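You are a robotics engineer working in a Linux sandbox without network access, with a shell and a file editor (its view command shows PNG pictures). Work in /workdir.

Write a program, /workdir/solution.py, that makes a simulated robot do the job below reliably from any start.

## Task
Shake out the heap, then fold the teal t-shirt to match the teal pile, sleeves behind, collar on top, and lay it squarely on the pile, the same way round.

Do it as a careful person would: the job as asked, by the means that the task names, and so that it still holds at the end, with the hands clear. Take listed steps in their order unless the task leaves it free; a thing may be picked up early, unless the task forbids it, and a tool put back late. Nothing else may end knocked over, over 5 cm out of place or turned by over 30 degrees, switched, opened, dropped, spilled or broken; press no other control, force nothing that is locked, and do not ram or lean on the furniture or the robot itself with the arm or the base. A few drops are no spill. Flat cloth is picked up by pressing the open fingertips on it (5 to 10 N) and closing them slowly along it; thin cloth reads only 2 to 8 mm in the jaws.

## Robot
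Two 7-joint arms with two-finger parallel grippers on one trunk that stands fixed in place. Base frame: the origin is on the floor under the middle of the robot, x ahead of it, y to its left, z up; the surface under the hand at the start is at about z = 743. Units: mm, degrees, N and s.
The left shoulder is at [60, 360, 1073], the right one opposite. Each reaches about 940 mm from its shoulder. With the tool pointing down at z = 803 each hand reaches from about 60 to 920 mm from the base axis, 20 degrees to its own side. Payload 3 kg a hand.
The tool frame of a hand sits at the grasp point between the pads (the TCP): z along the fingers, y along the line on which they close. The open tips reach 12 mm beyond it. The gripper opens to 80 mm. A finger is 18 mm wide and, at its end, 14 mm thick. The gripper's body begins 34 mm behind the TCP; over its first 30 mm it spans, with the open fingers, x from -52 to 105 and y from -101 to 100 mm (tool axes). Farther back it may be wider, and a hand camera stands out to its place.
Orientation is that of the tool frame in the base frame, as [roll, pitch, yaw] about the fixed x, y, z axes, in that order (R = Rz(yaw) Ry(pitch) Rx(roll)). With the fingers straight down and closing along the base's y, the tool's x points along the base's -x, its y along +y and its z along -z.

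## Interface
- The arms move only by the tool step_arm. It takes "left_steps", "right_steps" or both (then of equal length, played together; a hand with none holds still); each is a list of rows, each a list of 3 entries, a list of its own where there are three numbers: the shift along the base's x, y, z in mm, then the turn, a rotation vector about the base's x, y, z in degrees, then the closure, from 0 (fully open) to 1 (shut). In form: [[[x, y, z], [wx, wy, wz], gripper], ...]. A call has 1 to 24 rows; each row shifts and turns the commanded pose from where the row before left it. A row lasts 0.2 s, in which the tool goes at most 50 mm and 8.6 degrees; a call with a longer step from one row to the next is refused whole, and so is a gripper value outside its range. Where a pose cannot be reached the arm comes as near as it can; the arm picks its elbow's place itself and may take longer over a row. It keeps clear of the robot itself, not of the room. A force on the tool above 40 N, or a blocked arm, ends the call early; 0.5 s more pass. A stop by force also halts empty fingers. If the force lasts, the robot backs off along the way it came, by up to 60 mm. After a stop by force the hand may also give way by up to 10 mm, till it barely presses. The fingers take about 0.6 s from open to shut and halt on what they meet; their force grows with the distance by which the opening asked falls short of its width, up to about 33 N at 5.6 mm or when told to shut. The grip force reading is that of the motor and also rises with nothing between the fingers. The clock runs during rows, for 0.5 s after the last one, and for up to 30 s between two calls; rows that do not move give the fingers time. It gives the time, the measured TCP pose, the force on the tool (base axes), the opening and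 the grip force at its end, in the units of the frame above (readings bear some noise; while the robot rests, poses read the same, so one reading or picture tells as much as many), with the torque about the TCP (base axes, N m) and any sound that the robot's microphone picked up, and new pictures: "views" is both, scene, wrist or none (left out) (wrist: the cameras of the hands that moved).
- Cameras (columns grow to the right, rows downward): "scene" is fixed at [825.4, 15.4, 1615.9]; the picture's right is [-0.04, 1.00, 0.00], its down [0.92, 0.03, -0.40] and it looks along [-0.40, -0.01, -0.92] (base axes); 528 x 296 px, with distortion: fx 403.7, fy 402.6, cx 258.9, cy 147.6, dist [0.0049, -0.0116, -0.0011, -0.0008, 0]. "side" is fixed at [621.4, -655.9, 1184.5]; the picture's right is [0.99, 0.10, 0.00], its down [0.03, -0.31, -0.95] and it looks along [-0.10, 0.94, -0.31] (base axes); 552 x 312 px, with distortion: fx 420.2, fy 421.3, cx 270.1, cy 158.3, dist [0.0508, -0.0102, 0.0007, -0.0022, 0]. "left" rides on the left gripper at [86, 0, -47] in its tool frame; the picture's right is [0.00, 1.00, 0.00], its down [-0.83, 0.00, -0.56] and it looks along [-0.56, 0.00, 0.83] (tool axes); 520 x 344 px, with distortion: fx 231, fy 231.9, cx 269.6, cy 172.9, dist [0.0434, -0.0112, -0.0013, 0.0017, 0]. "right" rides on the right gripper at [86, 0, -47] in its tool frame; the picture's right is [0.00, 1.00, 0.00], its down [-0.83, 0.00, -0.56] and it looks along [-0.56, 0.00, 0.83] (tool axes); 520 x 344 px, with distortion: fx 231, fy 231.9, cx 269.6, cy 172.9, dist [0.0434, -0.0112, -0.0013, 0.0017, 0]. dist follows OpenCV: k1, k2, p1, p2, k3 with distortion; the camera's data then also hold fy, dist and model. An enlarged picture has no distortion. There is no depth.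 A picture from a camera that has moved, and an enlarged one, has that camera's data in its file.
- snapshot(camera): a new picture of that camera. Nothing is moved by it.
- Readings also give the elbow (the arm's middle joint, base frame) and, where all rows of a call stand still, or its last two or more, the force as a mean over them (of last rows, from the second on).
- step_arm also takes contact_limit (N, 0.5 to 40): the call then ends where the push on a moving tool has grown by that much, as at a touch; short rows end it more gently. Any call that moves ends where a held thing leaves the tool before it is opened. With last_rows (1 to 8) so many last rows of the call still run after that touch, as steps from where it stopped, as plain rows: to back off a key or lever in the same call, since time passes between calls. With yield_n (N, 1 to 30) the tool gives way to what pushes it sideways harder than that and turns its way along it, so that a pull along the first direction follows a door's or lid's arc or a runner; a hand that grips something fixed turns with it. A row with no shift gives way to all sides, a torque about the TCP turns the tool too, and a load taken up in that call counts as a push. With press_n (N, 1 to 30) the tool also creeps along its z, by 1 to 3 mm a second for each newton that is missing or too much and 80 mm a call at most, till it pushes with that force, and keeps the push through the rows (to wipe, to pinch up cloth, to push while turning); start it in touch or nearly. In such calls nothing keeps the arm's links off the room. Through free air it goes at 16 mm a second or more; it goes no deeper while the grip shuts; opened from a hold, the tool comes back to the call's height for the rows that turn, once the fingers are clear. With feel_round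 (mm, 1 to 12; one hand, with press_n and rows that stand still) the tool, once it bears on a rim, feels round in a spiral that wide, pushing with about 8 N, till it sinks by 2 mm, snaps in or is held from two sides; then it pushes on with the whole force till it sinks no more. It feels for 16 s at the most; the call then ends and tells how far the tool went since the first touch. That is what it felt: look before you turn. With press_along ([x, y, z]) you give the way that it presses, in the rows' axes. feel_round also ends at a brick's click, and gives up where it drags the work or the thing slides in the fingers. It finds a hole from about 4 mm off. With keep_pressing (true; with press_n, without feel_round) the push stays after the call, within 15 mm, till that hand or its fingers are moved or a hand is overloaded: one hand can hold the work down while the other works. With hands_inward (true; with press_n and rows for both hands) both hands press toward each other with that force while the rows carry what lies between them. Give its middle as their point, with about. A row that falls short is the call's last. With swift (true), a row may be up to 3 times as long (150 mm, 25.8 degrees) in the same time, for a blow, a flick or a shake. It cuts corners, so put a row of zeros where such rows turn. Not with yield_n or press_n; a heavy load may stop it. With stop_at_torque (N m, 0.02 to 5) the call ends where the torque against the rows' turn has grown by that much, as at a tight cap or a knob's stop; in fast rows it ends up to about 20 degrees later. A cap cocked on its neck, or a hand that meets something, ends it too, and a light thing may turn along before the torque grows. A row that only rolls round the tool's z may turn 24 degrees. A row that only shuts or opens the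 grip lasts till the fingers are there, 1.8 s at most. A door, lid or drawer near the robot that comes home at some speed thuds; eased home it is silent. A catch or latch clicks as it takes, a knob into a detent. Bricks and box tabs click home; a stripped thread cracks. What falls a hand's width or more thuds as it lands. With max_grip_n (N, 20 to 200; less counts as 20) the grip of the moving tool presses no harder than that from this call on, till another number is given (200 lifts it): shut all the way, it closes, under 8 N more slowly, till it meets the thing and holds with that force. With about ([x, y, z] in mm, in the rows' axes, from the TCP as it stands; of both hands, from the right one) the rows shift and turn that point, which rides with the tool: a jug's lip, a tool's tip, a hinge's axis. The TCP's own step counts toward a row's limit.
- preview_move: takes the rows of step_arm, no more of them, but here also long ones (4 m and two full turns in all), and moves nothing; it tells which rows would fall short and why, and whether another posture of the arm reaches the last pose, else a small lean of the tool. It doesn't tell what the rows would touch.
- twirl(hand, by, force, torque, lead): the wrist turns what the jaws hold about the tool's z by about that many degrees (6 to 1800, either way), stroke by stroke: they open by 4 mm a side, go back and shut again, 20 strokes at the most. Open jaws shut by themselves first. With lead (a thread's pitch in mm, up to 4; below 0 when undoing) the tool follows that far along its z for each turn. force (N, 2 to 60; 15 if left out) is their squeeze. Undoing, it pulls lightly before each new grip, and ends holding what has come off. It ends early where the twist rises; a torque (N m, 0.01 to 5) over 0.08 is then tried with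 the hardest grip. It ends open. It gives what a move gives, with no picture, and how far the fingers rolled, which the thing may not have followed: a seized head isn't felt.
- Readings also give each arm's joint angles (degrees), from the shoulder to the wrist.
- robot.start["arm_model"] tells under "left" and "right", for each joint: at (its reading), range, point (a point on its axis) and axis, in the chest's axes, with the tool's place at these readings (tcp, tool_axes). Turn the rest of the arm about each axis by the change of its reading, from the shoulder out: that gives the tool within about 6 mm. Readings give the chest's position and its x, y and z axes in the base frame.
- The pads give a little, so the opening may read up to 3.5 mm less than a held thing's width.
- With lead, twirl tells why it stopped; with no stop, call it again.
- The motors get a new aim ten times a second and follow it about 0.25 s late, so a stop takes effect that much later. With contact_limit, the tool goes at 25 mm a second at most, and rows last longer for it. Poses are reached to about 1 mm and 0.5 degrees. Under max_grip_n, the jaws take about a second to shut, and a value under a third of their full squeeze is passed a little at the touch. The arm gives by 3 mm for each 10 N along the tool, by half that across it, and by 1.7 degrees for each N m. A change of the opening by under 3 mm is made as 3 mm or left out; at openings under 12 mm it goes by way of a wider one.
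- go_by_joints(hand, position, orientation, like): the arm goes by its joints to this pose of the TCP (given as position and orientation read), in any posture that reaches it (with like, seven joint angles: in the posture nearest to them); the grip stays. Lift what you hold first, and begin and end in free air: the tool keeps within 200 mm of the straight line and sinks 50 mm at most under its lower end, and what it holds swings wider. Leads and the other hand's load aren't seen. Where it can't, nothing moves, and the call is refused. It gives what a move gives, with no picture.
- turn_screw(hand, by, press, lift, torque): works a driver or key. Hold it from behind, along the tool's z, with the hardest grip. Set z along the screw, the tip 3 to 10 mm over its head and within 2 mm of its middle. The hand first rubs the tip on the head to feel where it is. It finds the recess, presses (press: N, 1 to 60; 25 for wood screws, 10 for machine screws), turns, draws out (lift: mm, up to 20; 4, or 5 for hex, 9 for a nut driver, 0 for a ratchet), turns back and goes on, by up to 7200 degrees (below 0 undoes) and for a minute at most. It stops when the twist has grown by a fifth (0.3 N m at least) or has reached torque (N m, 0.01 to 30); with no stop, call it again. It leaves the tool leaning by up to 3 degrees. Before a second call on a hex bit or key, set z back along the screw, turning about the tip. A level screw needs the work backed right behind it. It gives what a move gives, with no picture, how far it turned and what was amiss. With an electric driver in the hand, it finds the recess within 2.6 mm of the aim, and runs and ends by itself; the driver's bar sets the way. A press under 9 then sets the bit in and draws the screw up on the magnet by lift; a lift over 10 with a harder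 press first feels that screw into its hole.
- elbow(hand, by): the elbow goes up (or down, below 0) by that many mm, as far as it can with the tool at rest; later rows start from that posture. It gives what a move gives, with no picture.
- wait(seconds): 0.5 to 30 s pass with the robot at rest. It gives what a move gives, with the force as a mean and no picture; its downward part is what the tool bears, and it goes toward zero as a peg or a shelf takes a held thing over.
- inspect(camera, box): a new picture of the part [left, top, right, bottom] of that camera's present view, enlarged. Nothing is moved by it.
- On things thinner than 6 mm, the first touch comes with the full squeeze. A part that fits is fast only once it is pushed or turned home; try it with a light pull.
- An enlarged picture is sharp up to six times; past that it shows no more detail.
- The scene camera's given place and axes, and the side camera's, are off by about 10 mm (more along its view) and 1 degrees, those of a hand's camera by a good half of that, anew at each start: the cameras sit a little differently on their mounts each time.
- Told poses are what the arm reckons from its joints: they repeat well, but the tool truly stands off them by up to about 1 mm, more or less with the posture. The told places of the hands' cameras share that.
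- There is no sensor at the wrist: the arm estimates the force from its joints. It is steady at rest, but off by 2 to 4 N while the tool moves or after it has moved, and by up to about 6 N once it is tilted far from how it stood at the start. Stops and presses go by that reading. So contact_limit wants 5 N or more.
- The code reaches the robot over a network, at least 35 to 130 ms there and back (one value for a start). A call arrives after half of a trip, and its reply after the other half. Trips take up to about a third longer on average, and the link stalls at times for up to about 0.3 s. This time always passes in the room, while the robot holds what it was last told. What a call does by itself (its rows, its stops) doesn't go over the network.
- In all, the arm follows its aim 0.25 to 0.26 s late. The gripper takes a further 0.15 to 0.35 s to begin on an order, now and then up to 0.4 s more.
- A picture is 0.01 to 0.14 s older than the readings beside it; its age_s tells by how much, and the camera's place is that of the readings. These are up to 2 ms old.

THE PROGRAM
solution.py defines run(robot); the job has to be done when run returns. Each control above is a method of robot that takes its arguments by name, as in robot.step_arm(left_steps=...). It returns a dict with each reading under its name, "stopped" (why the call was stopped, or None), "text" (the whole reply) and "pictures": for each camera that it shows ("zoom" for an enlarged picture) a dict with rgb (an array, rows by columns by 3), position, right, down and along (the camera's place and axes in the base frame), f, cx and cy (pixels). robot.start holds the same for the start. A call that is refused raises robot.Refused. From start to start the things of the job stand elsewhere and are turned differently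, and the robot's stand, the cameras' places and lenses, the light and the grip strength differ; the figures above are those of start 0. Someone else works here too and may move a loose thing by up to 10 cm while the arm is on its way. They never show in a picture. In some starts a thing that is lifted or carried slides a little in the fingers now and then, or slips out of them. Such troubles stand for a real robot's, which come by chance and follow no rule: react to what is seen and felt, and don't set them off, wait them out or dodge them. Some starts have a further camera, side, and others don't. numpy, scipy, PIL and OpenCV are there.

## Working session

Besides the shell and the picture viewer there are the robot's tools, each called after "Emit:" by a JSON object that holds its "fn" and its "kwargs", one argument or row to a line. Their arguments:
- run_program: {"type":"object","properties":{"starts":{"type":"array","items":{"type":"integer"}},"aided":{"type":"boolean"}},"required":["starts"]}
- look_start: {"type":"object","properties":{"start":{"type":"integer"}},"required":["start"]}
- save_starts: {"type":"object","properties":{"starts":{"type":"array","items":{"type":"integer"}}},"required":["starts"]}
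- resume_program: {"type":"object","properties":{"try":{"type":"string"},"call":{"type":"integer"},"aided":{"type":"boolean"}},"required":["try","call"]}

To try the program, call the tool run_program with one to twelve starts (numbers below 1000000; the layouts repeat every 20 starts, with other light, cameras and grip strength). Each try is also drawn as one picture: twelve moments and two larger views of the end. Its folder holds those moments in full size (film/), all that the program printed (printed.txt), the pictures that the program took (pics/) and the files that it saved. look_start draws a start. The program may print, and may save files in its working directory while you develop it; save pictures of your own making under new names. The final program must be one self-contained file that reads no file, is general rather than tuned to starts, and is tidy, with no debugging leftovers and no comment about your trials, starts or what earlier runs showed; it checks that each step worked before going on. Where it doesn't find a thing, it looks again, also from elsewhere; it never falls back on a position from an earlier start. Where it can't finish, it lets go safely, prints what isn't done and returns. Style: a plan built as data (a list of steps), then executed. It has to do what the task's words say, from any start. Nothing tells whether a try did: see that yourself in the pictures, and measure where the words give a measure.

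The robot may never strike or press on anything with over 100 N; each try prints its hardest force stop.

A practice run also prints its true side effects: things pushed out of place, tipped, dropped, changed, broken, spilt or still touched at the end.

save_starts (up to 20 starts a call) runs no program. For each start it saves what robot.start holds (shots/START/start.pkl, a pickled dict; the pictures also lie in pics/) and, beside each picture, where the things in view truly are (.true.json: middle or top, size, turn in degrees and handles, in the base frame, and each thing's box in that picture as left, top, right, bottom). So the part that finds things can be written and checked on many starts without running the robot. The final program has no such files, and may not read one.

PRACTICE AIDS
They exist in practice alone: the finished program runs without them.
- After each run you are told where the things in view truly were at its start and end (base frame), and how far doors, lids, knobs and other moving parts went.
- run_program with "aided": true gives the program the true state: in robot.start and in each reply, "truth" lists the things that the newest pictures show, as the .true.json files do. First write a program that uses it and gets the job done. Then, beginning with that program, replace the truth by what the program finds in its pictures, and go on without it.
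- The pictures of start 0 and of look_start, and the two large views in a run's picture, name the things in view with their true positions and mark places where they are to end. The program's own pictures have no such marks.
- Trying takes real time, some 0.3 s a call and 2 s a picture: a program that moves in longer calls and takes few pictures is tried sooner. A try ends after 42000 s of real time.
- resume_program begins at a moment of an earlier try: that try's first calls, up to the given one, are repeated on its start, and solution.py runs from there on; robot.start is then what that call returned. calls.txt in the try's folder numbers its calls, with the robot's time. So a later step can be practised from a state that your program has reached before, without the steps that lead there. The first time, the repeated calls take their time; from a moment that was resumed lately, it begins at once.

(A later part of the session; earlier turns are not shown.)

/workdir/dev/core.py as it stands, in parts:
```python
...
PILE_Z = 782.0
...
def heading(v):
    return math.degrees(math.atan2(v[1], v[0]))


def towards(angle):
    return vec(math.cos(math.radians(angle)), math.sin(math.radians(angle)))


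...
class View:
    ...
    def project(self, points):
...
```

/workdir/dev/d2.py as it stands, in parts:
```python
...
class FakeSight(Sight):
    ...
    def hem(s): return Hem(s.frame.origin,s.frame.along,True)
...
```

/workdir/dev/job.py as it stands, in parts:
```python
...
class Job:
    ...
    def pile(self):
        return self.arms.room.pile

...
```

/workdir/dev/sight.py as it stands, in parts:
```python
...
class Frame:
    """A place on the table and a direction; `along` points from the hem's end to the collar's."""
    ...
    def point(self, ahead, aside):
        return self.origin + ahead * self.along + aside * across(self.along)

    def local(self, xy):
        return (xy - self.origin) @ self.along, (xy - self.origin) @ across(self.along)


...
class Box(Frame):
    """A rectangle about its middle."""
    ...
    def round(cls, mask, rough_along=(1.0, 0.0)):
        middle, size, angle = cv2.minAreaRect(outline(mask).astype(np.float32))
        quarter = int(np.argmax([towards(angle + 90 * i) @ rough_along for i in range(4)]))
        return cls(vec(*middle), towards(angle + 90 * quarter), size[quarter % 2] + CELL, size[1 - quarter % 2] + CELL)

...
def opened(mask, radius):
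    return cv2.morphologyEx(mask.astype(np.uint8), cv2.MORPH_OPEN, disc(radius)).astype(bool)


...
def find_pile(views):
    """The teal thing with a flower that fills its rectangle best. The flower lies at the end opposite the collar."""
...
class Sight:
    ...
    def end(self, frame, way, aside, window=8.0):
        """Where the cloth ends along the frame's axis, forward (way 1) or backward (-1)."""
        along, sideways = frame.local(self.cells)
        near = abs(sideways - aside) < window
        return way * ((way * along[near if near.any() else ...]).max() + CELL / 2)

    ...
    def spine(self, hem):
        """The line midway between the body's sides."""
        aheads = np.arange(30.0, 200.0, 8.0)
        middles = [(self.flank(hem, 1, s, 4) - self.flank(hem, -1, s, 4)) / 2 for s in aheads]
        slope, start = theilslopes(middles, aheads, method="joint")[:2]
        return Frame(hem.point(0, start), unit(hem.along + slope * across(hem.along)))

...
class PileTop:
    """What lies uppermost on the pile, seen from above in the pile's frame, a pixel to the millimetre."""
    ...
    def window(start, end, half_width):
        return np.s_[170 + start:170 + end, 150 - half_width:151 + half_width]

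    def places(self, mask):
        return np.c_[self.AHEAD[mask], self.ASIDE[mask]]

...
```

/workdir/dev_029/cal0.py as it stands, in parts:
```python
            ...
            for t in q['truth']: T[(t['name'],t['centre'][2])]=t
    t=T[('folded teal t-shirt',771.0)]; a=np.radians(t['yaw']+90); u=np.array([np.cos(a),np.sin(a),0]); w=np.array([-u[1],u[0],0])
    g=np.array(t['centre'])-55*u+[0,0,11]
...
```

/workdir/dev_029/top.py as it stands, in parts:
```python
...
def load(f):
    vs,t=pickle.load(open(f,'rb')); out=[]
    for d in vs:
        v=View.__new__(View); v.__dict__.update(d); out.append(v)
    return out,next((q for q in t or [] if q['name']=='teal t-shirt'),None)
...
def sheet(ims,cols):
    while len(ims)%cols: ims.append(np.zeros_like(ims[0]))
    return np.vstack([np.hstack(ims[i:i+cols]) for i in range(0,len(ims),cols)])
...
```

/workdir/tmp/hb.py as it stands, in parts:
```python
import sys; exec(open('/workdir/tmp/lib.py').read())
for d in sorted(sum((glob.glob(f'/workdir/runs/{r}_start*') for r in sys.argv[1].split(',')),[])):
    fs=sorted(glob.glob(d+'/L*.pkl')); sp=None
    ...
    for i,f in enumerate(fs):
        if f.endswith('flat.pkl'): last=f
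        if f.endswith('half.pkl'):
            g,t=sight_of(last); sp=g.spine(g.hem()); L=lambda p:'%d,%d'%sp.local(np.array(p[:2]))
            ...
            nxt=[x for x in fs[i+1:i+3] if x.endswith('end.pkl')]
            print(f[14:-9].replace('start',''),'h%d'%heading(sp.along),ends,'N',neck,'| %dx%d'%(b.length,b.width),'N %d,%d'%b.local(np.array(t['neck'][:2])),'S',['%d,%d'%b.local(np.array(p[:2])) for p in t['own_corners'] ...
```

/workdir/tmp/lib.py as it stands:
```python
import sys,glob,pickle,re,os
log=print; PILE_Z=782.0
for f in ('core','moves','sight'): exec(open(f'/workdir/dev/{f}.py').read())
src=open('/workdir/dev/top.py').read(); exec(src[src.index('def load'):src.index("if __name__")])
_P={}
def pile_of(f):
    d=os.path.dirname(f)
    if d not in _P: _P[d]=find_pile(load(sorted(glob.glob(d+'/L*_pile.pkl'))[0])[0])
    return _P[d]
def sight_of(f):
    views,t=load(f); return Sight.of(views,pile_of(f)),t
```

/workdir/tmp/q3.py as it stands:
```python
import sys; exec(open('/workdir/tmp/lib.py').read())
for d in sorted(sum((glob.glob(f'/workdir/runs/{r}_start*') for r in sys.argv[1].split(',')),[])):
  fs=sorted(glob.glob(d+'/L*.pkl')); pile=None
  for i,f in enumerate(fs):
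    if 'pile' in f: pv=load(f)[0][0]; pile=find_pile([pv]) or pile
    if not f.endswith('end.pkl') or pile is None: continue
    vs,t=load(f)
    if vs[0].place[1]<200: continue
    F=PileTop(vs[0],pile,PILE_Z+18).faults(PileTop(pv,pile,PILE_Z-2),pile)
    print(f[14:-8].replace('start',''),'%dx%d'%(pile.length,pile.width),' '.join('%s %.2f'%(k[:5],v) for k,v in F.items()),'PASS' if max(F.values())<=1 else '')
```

```bash
cd /workdir; for s in 99 92 82 89; do echo "== $s"; grep -n -B6 -A1 'stopped' runs/030_start$s/log.txt | grep -v '      T\|LOOK' | grep -B4 -A1 'force on\|blocked\|above\| N' | grep -v contact | cut -c1-260 | tail -14; done 2>&1 | head -80
```

```text
== 99
34-[18   282s   24.3] spread_any/spread n5 c0.2 swift max_grip_n | l [570, 44, 1197.1] F[0.4, 0.5, -0.8] o5.0/22 E[193, 299, 1365] | r [570, -183, 1197.3] F[1.1, -0.6, -2.0] o4.6/22 E[117, -343, 1394] 
35-      J [[14, 12, 19, 83, 0, 91, -57], [27, -4, -8, 105, 0, 80, 109]]
38-      J [[10, 6, 16, 91, 2, 90, -63], [24, -7, -11, 108, -1, 79, 104]]
41-      J [[7, 2, 14, 95, 2, 90, -69], [22, -9, -13, 110, -2, 79, 98]]
--
175-[74  1760s  118.8] pinch/nip n2 c0.0 max_grip_n | l [362, 122, 756.2] F[1.5, -0.2, 5.6] o3.3/5 E[213, 246, 1338] | r [273, -183, 756.9] F[-0.3, -1.5, 20.0] o3.0/4 E[219, -299, 1351] 
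176-      J [[36, 21, 3, 148, -35, 25, -21], [6, 18, 31, 159, -54, 34, 3]]
178-[75  1788s  120.0] nip/wait n0 c0.0 seconds | l [362, 122, 756.1] F[-0.8, -0.8, 8.7] o3.3/6 E[213, 246, 1338] | r [273, -182, 757.5] F[1.7, -0.1, 0.9] o2.6/3 E[219, -299, 1352] 
179-      J [[36, 21, 3, 148, -35, 25, -21], [6, 18, 32, 159, -54, 34, 3]]
181:[76  1815s  121.3] nip/wait n0 c0.0 seconds | l [361, 122, 756.6] F[0.3, 0.6, 2.0] o3.0/4 E[212, 246, 1339] | r [272, -182, 758.4] F[2.2, -0.3, -1.2] o2.3/3 E[217, -299, 1353] stopped (right hand): the force on the tool passed its limit at 40 N (the readin
182-      J [[36, 21, 3, 148, -34, 25, -21], [6, 18, 32, 159, -53, 34, 2]]
== 92
140-      J [[19, 12, 12, 83, 2, 92, -58], [25, -5, -7, 106, 0, 79, 108]]
143-      J [[18, 10, 11, 87, 2, 91, -61], [24, -6, -8, 107, 0, 79, 106]]
--
184-[77  2501s  131.6] spread/untwist n0 c0.0 hand like | l [737, -51, 759.5] F[0.8, -0.9, 4.2] o4.3/22 E[335, 188, 1109] | r [366, -228, 758.0] F[1.2, -1.8, 7.7] o5.1/22 E[217, -285, 1349] 
185-      J [[32, 69, 1, 56, -10, 50, -123], [26, 18, -2, 154, -25, 27, -12]]
187-[78  2567s  134.3] spread_any/spread n9 c0.0 swift max_grip_n | l [571, 151, 1199.3] F[-0.1, -3.4, 2.6] o3.5/36 E[181, 315, 1373] | r [569, -291, 1198.3] F[0.9, 0.4, 0.1] o4.7/35 E[94, -357, 1398] 
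188-      J [[21, 9, -1, 86, 6, 100, -70], [10, -9, -2, 110, 0, 79, -82]]
191-      J [[19, 6, -2, 89, 5, 99, -73], [8, -9, -4, 110, -1, 79, -86]]
--
229-[95  3024s  163.7] nip/wait n0 c0.0 seconds | l [379, 94, 757.7] F[1.2, -2.9, 6.9] o5.9/20 E[205, 219, 1329] | r [568, -269, 758.1] F[0.2, -0.4, 6.7] o3.9/21 E[291, -324, 1301] 
230-      J [[45, 24, -2, 142, -48, 30, -28], [9, 31, 1, 128, 26, 26, 52]]
232-[96  3094s  166.5] spread_any/spread n6 c0.0 swift max_grip_n | l [571, 151, 1198.3] F[0.4, -3.2, 1.9] o5.1/35 E[187, 323, 1372] | r [571, -290, 1197.3] F[0.8, 2.1, 1.3] o3.5/35 E[96, -367, 1398] 
233-      J [[8, 9, 14, 86, 4, 100, -68], [24, -9, -15, 110, -2, 79, 100]]
236-      J [[6, 7, 12, 88, 4, 99, -71], [22, -10, -16, 110, -2, 79, 97]]
== 82
659-[269  6861s  472.0] set_down/let_go n3 c0.0 max_grip_n | l [636, -271, 806.5] F[0.1, -2.3, -0.8] o32.4/0 E[308, 149, 1100] | r [354, -272, 808.0] F[0.8, -1.0, -1.7] o32.4/0 E[171, -305, 1375] 
--
677-[278  6886s  484.0] spread/pinch n8 c1.7 swift | l [649, 32, 959.9] F[-0.4, -2.2, 0.0] o42.0/0 E[273, 286, 1309] | r [345, -279, 959.4] F[1.3, -0.2, 0.4] o42.0/0 E[10, -368, 1396] 
678-      J [[12, 30, 20, 96, -12, 57, -117], [15, -23, 4, 158, -3, 64, -12]]
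680-[279  6901s  486.4] pinch/nip n5 c0.0  | l [649, 32, 761.7] F[-0.2, -1.4, 0.6] o42.0/0 E[335, 263, 1220] | r [344, -279, 762.4] F[1.2, -0.7, 0.4] o42.0/0 E[212, -320, 1359] 
681-      J [[15, 49, 16, 95, -19, 39, -113], [13, 14, 2, 159, -13, 26, -2]]
683:[280  6920s  487.9] pinch/nip n5 c0.0 press_n | l [649, 31, 758.8] F[0.1, -0.3, 4.0] o41.7/0 E[336, 263, 1218] | r [342, -280, 754.9] F[0.5, -1.6, -0.1] o42.0/0 E[219, -318, 1355] stopped in row 5 (right hand): the force on the tool passed its limit at 40 
684-      J [[15, 49, 16, 95, -19, 38, -113], [14, 16, 2, 159, -14, 25, -2]]
--
695-[284  7002s  493.1] spread/untwist n0 c0.0 hand like | l [649, 30, 759.2] F[-2.0, -0.7, 0.1] o4.8/21 E[314, 220, 1224] | r [342, -280, 754.7] F[-1.2, 1.5, 6.4] o3.6/20 E[219, -318, 1355] 
696-      J [[29, 48, 0, 95, 0, 36, -124], [14, 16, 2, 160, -14, 24, -2]]
698-[285  7034s  495.2] spread_any/spread n7 c0.0 swift max_grip_n | l [569, 163, 1200.2] F[0.9, -1.1, -0.7] o4.2/38 E[186, 306, 1369] | r [570, -304, 1198.4] F[-1.2, -0.1, -1.8] o3.3/38 E[93, -361, 1398] 
699-      J [[27, 10, -6, 84, 0, 104, -69], [12, -9, -5, 110, -1, 79, -83]]
702-      J [[26, 9, -6, 86, -1, 103, -71], [11, -10, -6, 111, -1, 79, -85]]
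== 89
34-[18   285s   24.1] spread_any/spread n5 c0.1 swift max_grip_n | l [571, 45, 1195.4] F[2.7, 0.3, -0.9] o3.9/40 E[196, 301, 1364] | r [569, -184, 1196.4] F[0.0, -1.1, -1.0] o4.1/39 E[116, -344, 1394] 
35-      J [[11, 13, 22, 83, 0, 92, -57], [28, -4, -9, 105, 0, 80, 109]]
38-      J [[7, 7, 20, 90, 1, 91, -63], [25, -7, -12, 108, -1, 80, 104]]
41-      J [[4, 3, 18, 95, 2, 90, -69], [22, -9, -14, 110, -2, 80, 99]]
--
160-[69  1541s  109.3] pinch/nip n5 c0.0 press_n | l [365, 121, 757.3] F[-1.5, 0.1, 5.7] o29.9/0 E[206, 238, 1338] | r [280, -178, 756.8] F[-0.1, -2.0, 3.9] o29.9/0 E[218, -292, 1351] 
161-      J [[40, 21, -2, 148, -32, 24, -23], [10, 18, 28, 158, -53, 34, 2]]
163-[70  1591s  111.0] pinch/nip n5 c0.0 press_n | l [365, 121, 757.3] F[-1.7, 0.2, 7.3] o29.9/0 E[206, 238, 1338] | r [279, -178, 756.4] F[-0.1, -2.1, 12.2] o29.9/0 E[218, -292, 1351] 
164-      J [[40, 21, -2, 148, -32, 24, -23], [10, 18, 28, 158, -53, 34, 2]]
166:[71  1627s  112.2] pinch/nip n2 c0.0 max_grip_n | l [366, 120, 757.6] F[0.5, 0.7, 1.5] o15.2/0 E[206, 239, 1339] | r [280, -178, 756.7] F[0.6, -2.0, 4.3] o15.4/1 E[217, -292, 1351] stopped in row 2 (right hand): the force on the tool passed its limit at 40
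167-      J [[41, 21, -2, 148, -32, 24, -22], [10, 18, 28, 158, -54, 34, 3]]
```

```bash
cd /workdir; grep -h -A1 'passed its limit at 40\|was blocked' runs/02[349]_start*/log.txt runs/030_start*/log.txt | grep -v '^--\|TROUBLE' | sed 's/F\[[^]]*\]//g; s/E\[[^]]*\]//g; s/the force on the tool passed its limit at/F/' | cut -c1-210 | paste - - | sed 's/\s\+/ /g' | cut -c1-300; grep -h 'passed its limit at 40' runs/030_start99/log.txt | cut -c200-700; python3 -c "
import pickle
m=pickle.load(open('shots/0/start.pkl','rb'))['arm_model']['right']; print(m['range'])"
```

```text
[138 4405s 205.8] pinch/nip n5 c0.0 | l [818, 269, 842.4] o41.9/1 | r [663, 143, 835.4] o41.7/0 stopped in row 5 (left hand): F 40 N (the readings are from after the stop); the commanded pose is now the J [[8, 58, -3, 62, 7, 64, -141], [26, 53, 16, 81, 2, 29, -36]]
[148 4708s 219.0] pinch/nip n3 c0.0 | l [821, 264, 842.2] o41.4/0 | r [671, 163, 787.8] o3.6/24 stopped in row 1 (left hand): F 40 N (the readings are from after the stop); the commanded pose is now the J [[8, 57, -2, 64, 6, 60, -141], [29, 62, 15, 72, 1, 29, -35]]
[173 5310s 246.9] pinch/nip n5 c0.0 | l [787, 302, 796.3] o42.0/0 | r [666, 138, 796.8] o41.6/0 stopped in row 5 (left hand): F 40 N (the readings are from after the stop); the commanded pose is now the J [[12, 53, -10, 80, 16, 48, -95], [25, 62, 20, 67, -10, 46, -50]]
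[181 5566s 258.4] pinch/nip n2 c0.0 | l [786, 296, 797.4] o41.9/0 | r [666, 146, 761.0] o4.8/25 stopped in row 2 (left hand): F 40 N (the readings are from after the stop); the commanded pose is now the J [[12, 53, -10, 79, 16, 49, -94], [26, 68, 19, 62, -11, 45, -50]]
[186 5850s 264.5] pinch/nip n2 c0.0 | l [786, 291, 797.3] o41.9/0 | r [666, 146, 760.7] o4.8/24 stopped in row 2 (left hand): F 40 N (the readings are from after the stop); the commanded pose is now the J [[12, 53, -9, 79, 15, 49, -94], [26, 68, 19, 62, -11, 45, -50]]
[120 3707s 180.7] attempt/lay_on_pile n9 c0.2 swift max_grip_n | l [732, 336, 1054.4] o6.8/17 | r [693, 241, 1054.2] o6.6/19 stopped in row 1 (left hand): the arm was blocked (forearm on something outside J [[-19, 31, 22, 79, 3, 81, -110], [64, 58, -43, 53, 58, 51, -49]]
[121 3751s 182.3] set_down/set_down n7 c0.5 swift | l [732, 335, 1054.4] o6.8/16 | r [693, 241, 1054.0] o6.6/20 stopped in row 1 (left hand): the arm was blocked (forearm on something outside); the comman J [[-24, 32, 29, 79, -1, 81, -108], [64, 58, -43, 53, 58, 51, -49]]
[36 1328s 60.6] pinch/nip n2 c0.0 max_grip_n | l [539, 42, 758.9] o23.4/0 | r [367, -295, 754.5] o22.3/0 stopped in row 2 (right hand): F 40 N (the readings are from after the stop); the commanded pose i J [[14, 38, 18, 119, -26, 27, -85], [-107, -26, 135, 165, -4, 2, 112]]
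[57 2062s 94.2] pinch/nip n2 c0.0 max_grip_n | l [544, 36, 760.1] o5.4/9 | r [349, -289, 754.9] o5.0/9 stopped in row 2 (right hand): F 40 N (the readings are from after the stop); the commanded pose is J [[28, 37, 5, 118, -6, 25, -128], [13, 16, -1, 159, 63, 26, 11]]
[38 1552s 56.9] nip/wait n0 c0.0 seconds | l [356, 63, 754.7] o5.2/29 | r [541, -237, 758.3] o3.3/30 stopped (left hand): F 40 N (the readings are from after the stop); the commanded pose is now the meas J [[50, 24, -3, 142, -29, 26, -29], [8, 29, 5, 132, 6, 25, 37]]
[229 5839s 372.1] attempt/lay_on_pile n10 c0.4 swift max_grip_n | l [547, 399, 852.3] o6.3/16 | r [554, 304, 850.4] o5.2/30 stopped in row 10 (left hand): the arm was blocked (forearm on something outside J [[-34, 15, 28, 140, -10, 27, -84], [50, 58, 3, 67, 30, 35, -64]]
[230 5876s 374.3] set_down/let_go n2 c0.0 max_grip_n | l [549, 400, 887.3] o32.6/0 | r [556, 303, 886.4] o32.2/0 [54 1309s 79.6] pinch/nip n2 c0.0 max_grip_n | l [556, -41, 758.0] o22.6/0 | r [339, -226, 754.4] o4.1/20 stopped in row 2 (right hand): F 40 N (the readings are from after the stop); the
 J [[20, 46, 19, 104, -25, 34, -143], [20, 17, 5, 157, -36, 25, -7]] [90 2261s 138.8] pinch/nip n5 c0.0 press_n | l [626, 50, 758.1] o41.9/0 | r [361, -294, 755.2] o42.2/0 stopped in row 5 (right hand): F 40 N (the readings are from after the stop); the commanded pose is n
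 J [[10, 47, 20, 102, -25, 36, -116], [22, 17, -6, 157, -47, 26, -15]] [86 2312s 157.9] look/views_from n10 c0.2 swift | l [644, 102, 923.0] o41.1/0 | r [352, 96, 924.7] o42.2/0 stopped in row 2 (left hand): the arm was blocked; the commanded pose is now the measured one
 J [[-29, 45, 55, 101, -8, 58, -153], [54, 9, 6, 134, -41, 32, 94]] [38 975s 59.9] pinch/nip n2 c0.0 max_grip_n | l [547, -42, 760.6] o2.4/13 | r [368, -228, 753.9] o5.6/24 stopped in row 2 (right hand): F 40 N (the readings are from after the stop); the commanded pose 
 J [[38, 41, 2, 109, -6, 26, -163], [-109, -24, 147, 161, 24, 5, 96]] [268 6798s 465.9] spread_any/spread n8 c0.3 swift max_grip_n | l [635, -272, 772.4] o3.3/39 | r [354, -271, 773.4] o3.3/38 stopped in row 8 (right hand): the arm was blocked; the commanded pose is now the
 J [[36, 76, 20, 51, -21, 30, -127], [49, 18, -34, 154, 50, 43, -33]] [269 6861s 472.0] set_down/let_go n3 c0.0 max_grip_n | l [636, -271, 806.5] o32.4/0 | r [354, -272, 808.0] o32.4/0 
[280 6920s 487.9] pinch/nip n5 c0.0 press_n | l [649, 31, 758.8] o41.7/0 | r [342, -280, 754.9] o42.0/0 stopped in row 5 (right hand): F 40 N (the readings are from after the stop); the commanded pose is J [[15, 49, 16, 95, -19, 38, -113], [14, 16, 2, 159, -14, 25, -2]]
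[71 1627s 112.2] pinch/nip n2 c0.0 max_grip_n | l [366, 120, 757.6] o15.2/0 | r [280, -178, 756.7] o15.4/1 stopped in row 2 (right hand): F 40 N (the readings are from after the stop); the commanded pose J [[41, 21, -2, 148, -32, 24, -22], [10, 18, 28, 158, -54, 34, 3]]
[36 1043s 61.4] pinch/nip n2 c0.0 max_grip_n | l [557, 38, 758.9] o27.7/0 | r [385, -308, 754.5] o25.4/0 stopped in row 2 (right hand): F 40 N (the readings are from after the stop); the commanded pose i J [[32, 38, 0, 116, 0, 26, -122], [-111, -27, 136, 163, 3, 3, 106]]
[76 1815s 121.3] nip/wait n0 c0.0 seconds | l [361, 122, 756.6] o3.0/4 | r [272, -182, 758.4] o2.3/3 stopped (right hand): F 40 N (the readings are from after the stop); the commanded pose is now the meas J [[36, 21, 3, 148, -34, 25, -21], [6, 18, 32, 159, -53, 34, 2]]
he force on the tool passed its limit at 40 N (the readings are from after the stop); the commanded pose is now the measured one
[[-164.0, 164.0], [-99.0, 99.0], [-164.0, 164.0], [6.0, 174.0], [-164.0, 164.0], [-33.0, 179.0], [-209.0, 119.0]]
```

```bash
cd /workdir; cat > tmp/tf.py <<'E'
"""extents of the laid shirt in the pile's true frame"""
import sys; exec(open('/workdir/tmp/lib.py').read())
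R=[]
for d in sorted(sum((glob.glob(f'/workdir/runs/{r}_start*') for r in sys.argv[1].split(',')),[])):
    fs=sorted(glob.glob(d+'/L*.pkl')); sp=None
    for i,f in enumerate(fs):
        if f.endswith('flat.pkl'): last=f
        if f.endswith('half.pkl'): half=f
        if f.endswith('pile.pkl'):
            q=[q for q in pickle.load(open(f,'rb'))[1] if q['name'].startswith('folded teal')]
            if q: p=max(q,key=lambda q:q['centre'][2])
        if not f.endswith('end.pkl'): continue
        vs,t=load(f)
        if vs[0].place[1]<200: continue
        fr=Frame(np.array(p['centre'][:2]),towards(p['yaw']+90))
        try: T=PileTop(vs[0],fr,800); T2=PileTop(vs[0],fr,786)
        except Trouble: continue
        c=T.places(T.teal); c2=T2.places(T2.teal); fl=T.places(T.flower).mean(0)
        mid=c[abs(c[:,1])<70]; 
        sides=[[round(float((s*c[abs(c[:,0]-a)<15,1]).max())*s) for a in(-90,0,60)] for s in(1,-1)]
        g,_=sight_of(last); sp=g.spine(g.hem()); h,th=sight_of(half); b=Box.round(opened(h.mask,20),sp.along)
        L=lambda p:np.round(fr.local(np.array(p[:2]))).astype(int)
        row=[c[:,0].min(),c2[:,0].max(),L(t['centre'])[0],L(t['centre'])[1],L(t['neck'])[0],L(t['neck'])[1],round(fl[0]),round(fl[1]),L(t['own_corners'][0])[0],L(t['own_corners'][1])[0],round(b.length),round(h.end(b,1,0,70)-h.end(b,-1,0,40))]
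        R.append(row); print(f[14:-8].replace('start',''),'h%4d'%heading(sp.along),'fold %d tips %d | mid %d,%d N %d,%d fl %d,%d H %d,%d | b %d %d'%tuple(row),sides)
print(np.median(R,0),np.std(R,0).round(1))
E
python3 tmp/tf.py 029,030 | sed "s/, / /g"
```

```text
029_60/L10 h -90 fold -108 tips 121 | mid -13,4 N 103,-2 fl -38,4 H 28,60 | b 220 222 [[94 93 88] [-80 -89 -92]]
029_62/L10 h -91 fold -134 tips 115 | mid -30,4 N 97,12 fl -63,3 H 29,37 | b 219 225 [[97 109 103] [-93 -101 -110]]
029_63/L13 h  88 fold -125 tips 100 | mid -23,4 N 91,2 fl -55,6 H 56,49 | b 222 224 [[91 101 99] [-89 -103 -103]]
029_65/L11 h -90 fold -121 tips 114 | mid -18,0 N 110,-6 fl -38,3 H 33,35 | b 222 224 [[89 105 100] [-98 -97 -94]]
029_69/L11 h  87 fold -129 tips 113 | mid -24,10 N 104,5 fl -56,0 H 60,28 | b 216 220 [[99 107 110] [-87 -87 -84]]
029_72/L14 h  91 fold -122 tips 115 | mid -20,5 N 96,-2 fl -53,9 H 64,56 | b 215 221 [[103 103 104] [-83 -89 -91]]
029_73/L12 h -90 fold -131 tips 105 | mid -24,2 N 97,-3 fl -52,-2 H 54,30 | b 222 226 [[94 96 96] [-91 -91 -92]]
029_77/L12 h  90 fold -120 tips 113 | mid -16,6 N 105,-10 fl -46,4 H 65,52 | b 214 220 [[105 106 104] [-81 -87 -86]]
029_78/L10 h -91 fold -129 tips 115 | mid -24,6 N 102,0 fl -55,-1 H 27,39 | b 220 224 [[95 113 111] [-94 -98 -98]]
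030_80/L09 h  88 fold -122 tips 123 | mid -16,0 N 112,6 fl -41,4 H 58,45 | b 220 226 [[97 95 94] [-82 -91 -83]]
030_82/L11 h -89 fold -115 tips 114 | mid -13,-5 N 104,-14 fl -47,-11 H 68,46 | b 218 224 [[85 89 91] [-91 -99 -102]]
030_86/L15 h -91 fold -128 tips 116 | mid -27,-9 N 101,-8 fl -57,-11 H 40,54 | b 222 226 [[85 85 81] [-102 -107 -109]]
030_86/L24 h -89 fold -133 tips 102 | mid -28,-7 N 90,-20 fl -61,-11 H 61,40 | b 215 223 [[88 87 85] [-96 -104 -103]]
030_89/L09 h -92 fold -122 tips 121 | mid -22,4 N 111,12 fl -45,4 H 30,36 | b 230 234 [[91 105 106] [-92 -90 -86]]
030_92/L13 h -92 fold -124 tips 116 | mid -22,0 N 106,-7 fl -53,-3 H 60,30 | b 220 228 [[94 97 99] [-93 -94 -92]]
030_93/L11 h  88 fold -129 tips 102 | mid -32,11 N 90,41 fl -70,31 H 63,28 | b 228 228 [[103 103 99] [-86 -90 -83]]
030_94/L09 h  90 fold -128 tips 112 | mid -18,-6 N 100,-13 fl -47,-3 H 45,35 | b 220 222 [[81 92 84] [-89 -104 -96]]
030_95/L10 h  91 fold -114 tips 114 | mid -11,-2 N 107,4 fl -48,-6 H 86,71 | b 211 215 [[89 89 86] [-98 -100 -101]]
030_95/L22 h -90 fold -115 tips 123 | mid -11,-4 N 111,-1 fl -48,-2 H 74,63 | b 214 218 [[88 96 97] [-96 -104 -106]]
030_97/L10 h  87 fold -128 tips 113 | mid -22,4 N 102,14 fl -50,9 H 56,40 | b 218 224 [[94 103 103] [-84 -93 -86]]
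030_98/L14 h -91 fold -131 tips 115 | mid -26,-11 N 109,-20 fl -51,3 H 37,13 | b 227 229 [[83 86 85] [-105 -114 -102]]
030_99/L09 h -92 fold -118 tips 123 | mid -14,1 N 114,5 fl -42,-4 H 44,49 | b 224 227 [[84 100 106] [-89 -94 -94]]
[-124.5  114.5  -22.     1.5  103.5   -1.5  -50.5    1.5   56.    40.
  220.   224. ] [ 6.7  6.5  6.   5.7  7.  13.   7.8  8.7 16.  13.2  4.6  4. ]
```

```bash
cd /workdir; cat tmp/pf.py | head -30; python3 tmp/pf.py 030 92,97,99,80,95,82,86,94,89 2>&1 | tail -3
```

```text
import sys; exec(open('/workdir/tmp/lib.py').read())
ims=[]
for s in sys.argv[2].split(','):
    fs=sorted(glob.glob(f'/workdir/runs/{sys.argv[1]}_start{s}/L*_end.pkl'))
    if not fs: continue
    views,t=load(fs[-1]); v=views[-1]; im=v.rgb[20:250,100:440].copy()
    var=[l for l in open(os.path.dirname(fs[0])+'/log.txt') if l.startswith('VAR')][-1].strip()
    im=cv2.resize(im,None,fx=1.35,fy=1.35,interpolation=cv2.INTER_CUBIC)
    cv2.putText(im,s+' '+var,(3,14),0,0.5,(255,255,255),1); ims.append(im)
cv2.imwrite('/workdir/v/t.png',sheet(ims,3)[...,::-1])
```

View /workdir/v/t.png

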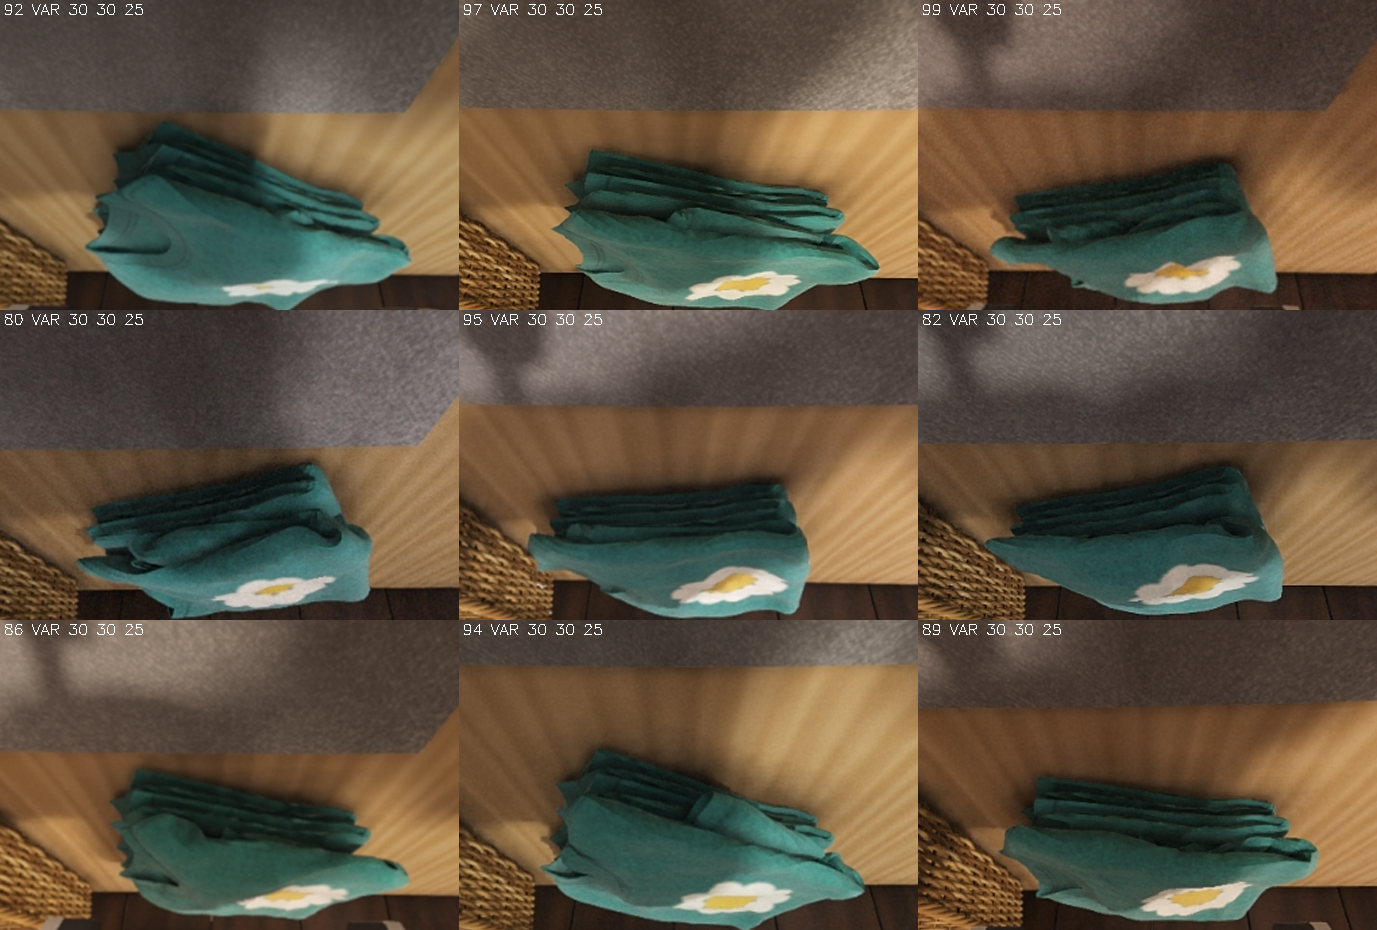

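```bash
cd /workdir; cat > tmp/q4.py <<'E'
import sys; exec(open('/workdir/tmp/lib.py').read())
R=[]
for d in sorted(sum((glob.glob(f'/workdir/runs/{r}_start*') for r in sys.argv[1].split(',')),[])):
  fs=sorted(glob.glob(d+'/L*.pkl')); pile=None
  for i,f in enumerate(fs):
    if 'pile' in f: pv=load(f)[0][0]; pile=find_pile([pv]) or pile
    if not f.endswith('end.pkl') or pile is None: continue
    vs,t=load(f)
    if vs[0].place[1]<200: continue
    try: T=PileTop(vs[0],pile,PILE_Z+18)
    except Trouble: continue
    plain=ndimage.binary_erosion(T.teal,iterations=8); W=T.window(-100,27,72)
    g=ndimage.gaussian_gradient_magnitude(T.shade,2.4)
    a=[int((plain&(g>th))[W].sum()) for th in(0.015,0.02,0.025)]
    xy=pile.point(T.AHEAD[...,None],T.ASIDE[...,None]); px=vs[0].project(np.dstack([xy,np.full(T.AHEAD.shape,800.)])).astype(np.float32)
    im=cv2.remap(vs[0].rgb,px[...,0],px[...,1],cv2.INTER_CUBIC)[::-1,::-1][35:-30,25:-25]; im=np.ascontiguousarray((255*(im/255)**0.8).astype(np.uint8))
    cv2.putText(im,'%s %s'%(f[14:-12].replace('_start',' '),a),(2,11),0,0.42,(255,255,255),1); R.append((a,im))
R.sort(key=lambda r:r[0][1]); cv2.imwrite('/workdir/v/t.png',sheet([r[1] for r in R],6)[...,::-1])
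E
python3 tmp/q4.py 024,029,030
```

```text
(no output)
```

View /workdir/v/t.png

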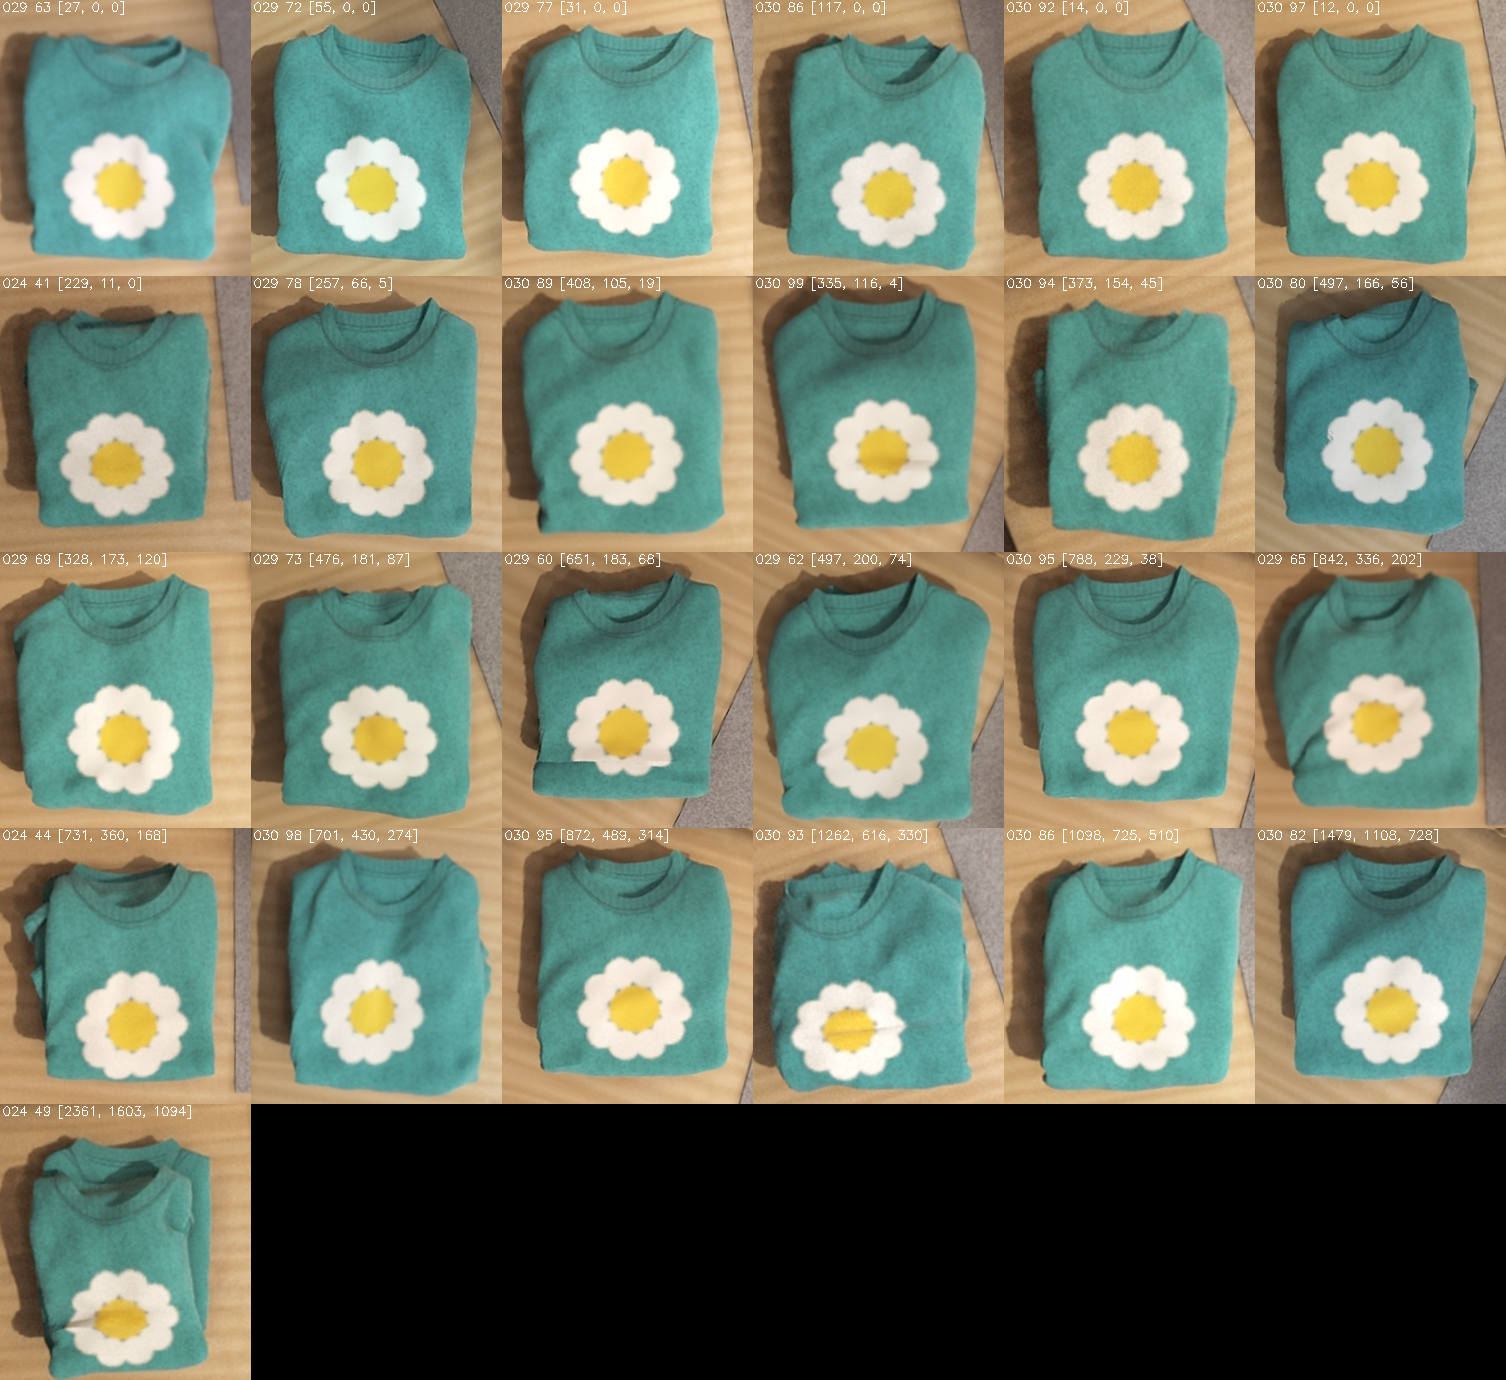

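```bash
cd /workdir; sed -e 's/g=ndimage.gaussian_gradient_magnitude(T.shade,2.4)/g=ndimage.gaussian_laplace(T.shade,3.0)/; s/for th in(0.015,0.02,0.025)/for th in(0.002,0.003,0.004)/; s/W=T.window(-100,27,72)/W=T.window(-100,27,78)/' tmp/q4.py > tmp/q5.py; python3 tmp/q5.py 024,029,030; python3 tmp/q3.py 029,030 | cut -c1-130
```

```text
029_60/L10 218x182 stick 0.14 too w 0.12 off t 0.58 colla 0.50 creas 1.14 wrink 1.00 
029_62/L10 224x187 stick 0.86 too w 1.21 off t 0.38 colla 0.71 creas 0.49 wrink 0.87 
029_63/L13 221x186 stick 0.56 too w 0.63 off t 0.50 colla 0.78 creas 0.32 wrink 0.20 PASS
029_65/L11 218x181 stick 0.69 too w 0.71 off t 0.76 colla 0.53 creas 0.74 wrink 1.14 
029_69/L11 219x183 stick 0.96 too w 0.46 off t 0.02 colla 0.46 creas 0.16 wrink 0.71 PASS
029_72/L14 222x187 stick 0.46 too w 0.29 off t 0.41 colla 0.54 creas 0.33 wrink 0.29 PASS
029_73/L12 220x186 stick 0.79 too w 0.11 off t 0.19 colla 0.42 creas 0.78 wrink 0.86 PASS
029_77/L12 219x183 stick 0.58 too w 0.34 off t 0.27 colla 0.48 creas 0.16 wrink 0.22 PASS
029_78/L10 220x185 stick 1.06 too w 0.98 off t 0.13 colla 0.51 creas 0.25 wrink 0.63 
030_80/L09 219x181 stick 0.50 too w 0.35 off t 0.60 colla 0.57 creas 0.41 wrink 0.87 PASS
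030_82/L11 221x185 stick 0.60 too w 0.25 off t 0.85 colla 0.57 creas 0.40 wrink 1.51 
030_86/L15 220x185 stick 0.96 too w 0.46 off t 0.73 colla 0.61 creas 0.56 wrink 1.30 
030_86/L24 220x186 stick 0.90 too w 0.29 off t 0.72 colla 0.81 creas 0.56 wrink 0.42 PASS
030_89/L09 217x183 stick 0.60 too w 0.55 off t 0.35 colla 0.52 creas 0.72 wrink 0.79 PASS
030_92/L13 219x184 stick 0.53 too w 0.35 off t 0.39 colla 0.43 creas 0.55 wrink 0.15 PASS
030_93/L11 220x185 stick 0.69 too w 0.41 off t 2.17 colla 1.71 creas 0.88 wrink 1.39 
030_94/L09 217x183 stick 0.77 too w 0.53 off t 0.23 colla 0.64 creas 0.16 wrink 0.76 PASS
030_95/L10 219x184 stick 0.57 too w 0.28 off t 0.48 colla 0.42 creas 0.87 wrink 1.16 
030_95/L22 219x184 stick 0.83 too w 0.68 off t 0.33 colla 0.43 creas 0.56 wrink 1.10 
030_97/L10 218x183 stick 0.71 too w 0.47 off t 0.57 colla 0.48 creas 0.64 wrink 0.14 PASS
030_98/L14 218x183 stick 1.11 too w 0.60 off t 0.31 colla 0.71 creas 0.72 wrink 1.04 
030_99/L09 218x183 stick 0.60 too w 0.59 off t 0.58 colla 0.51 creas 0.65 wrink 0.72 PASS
```

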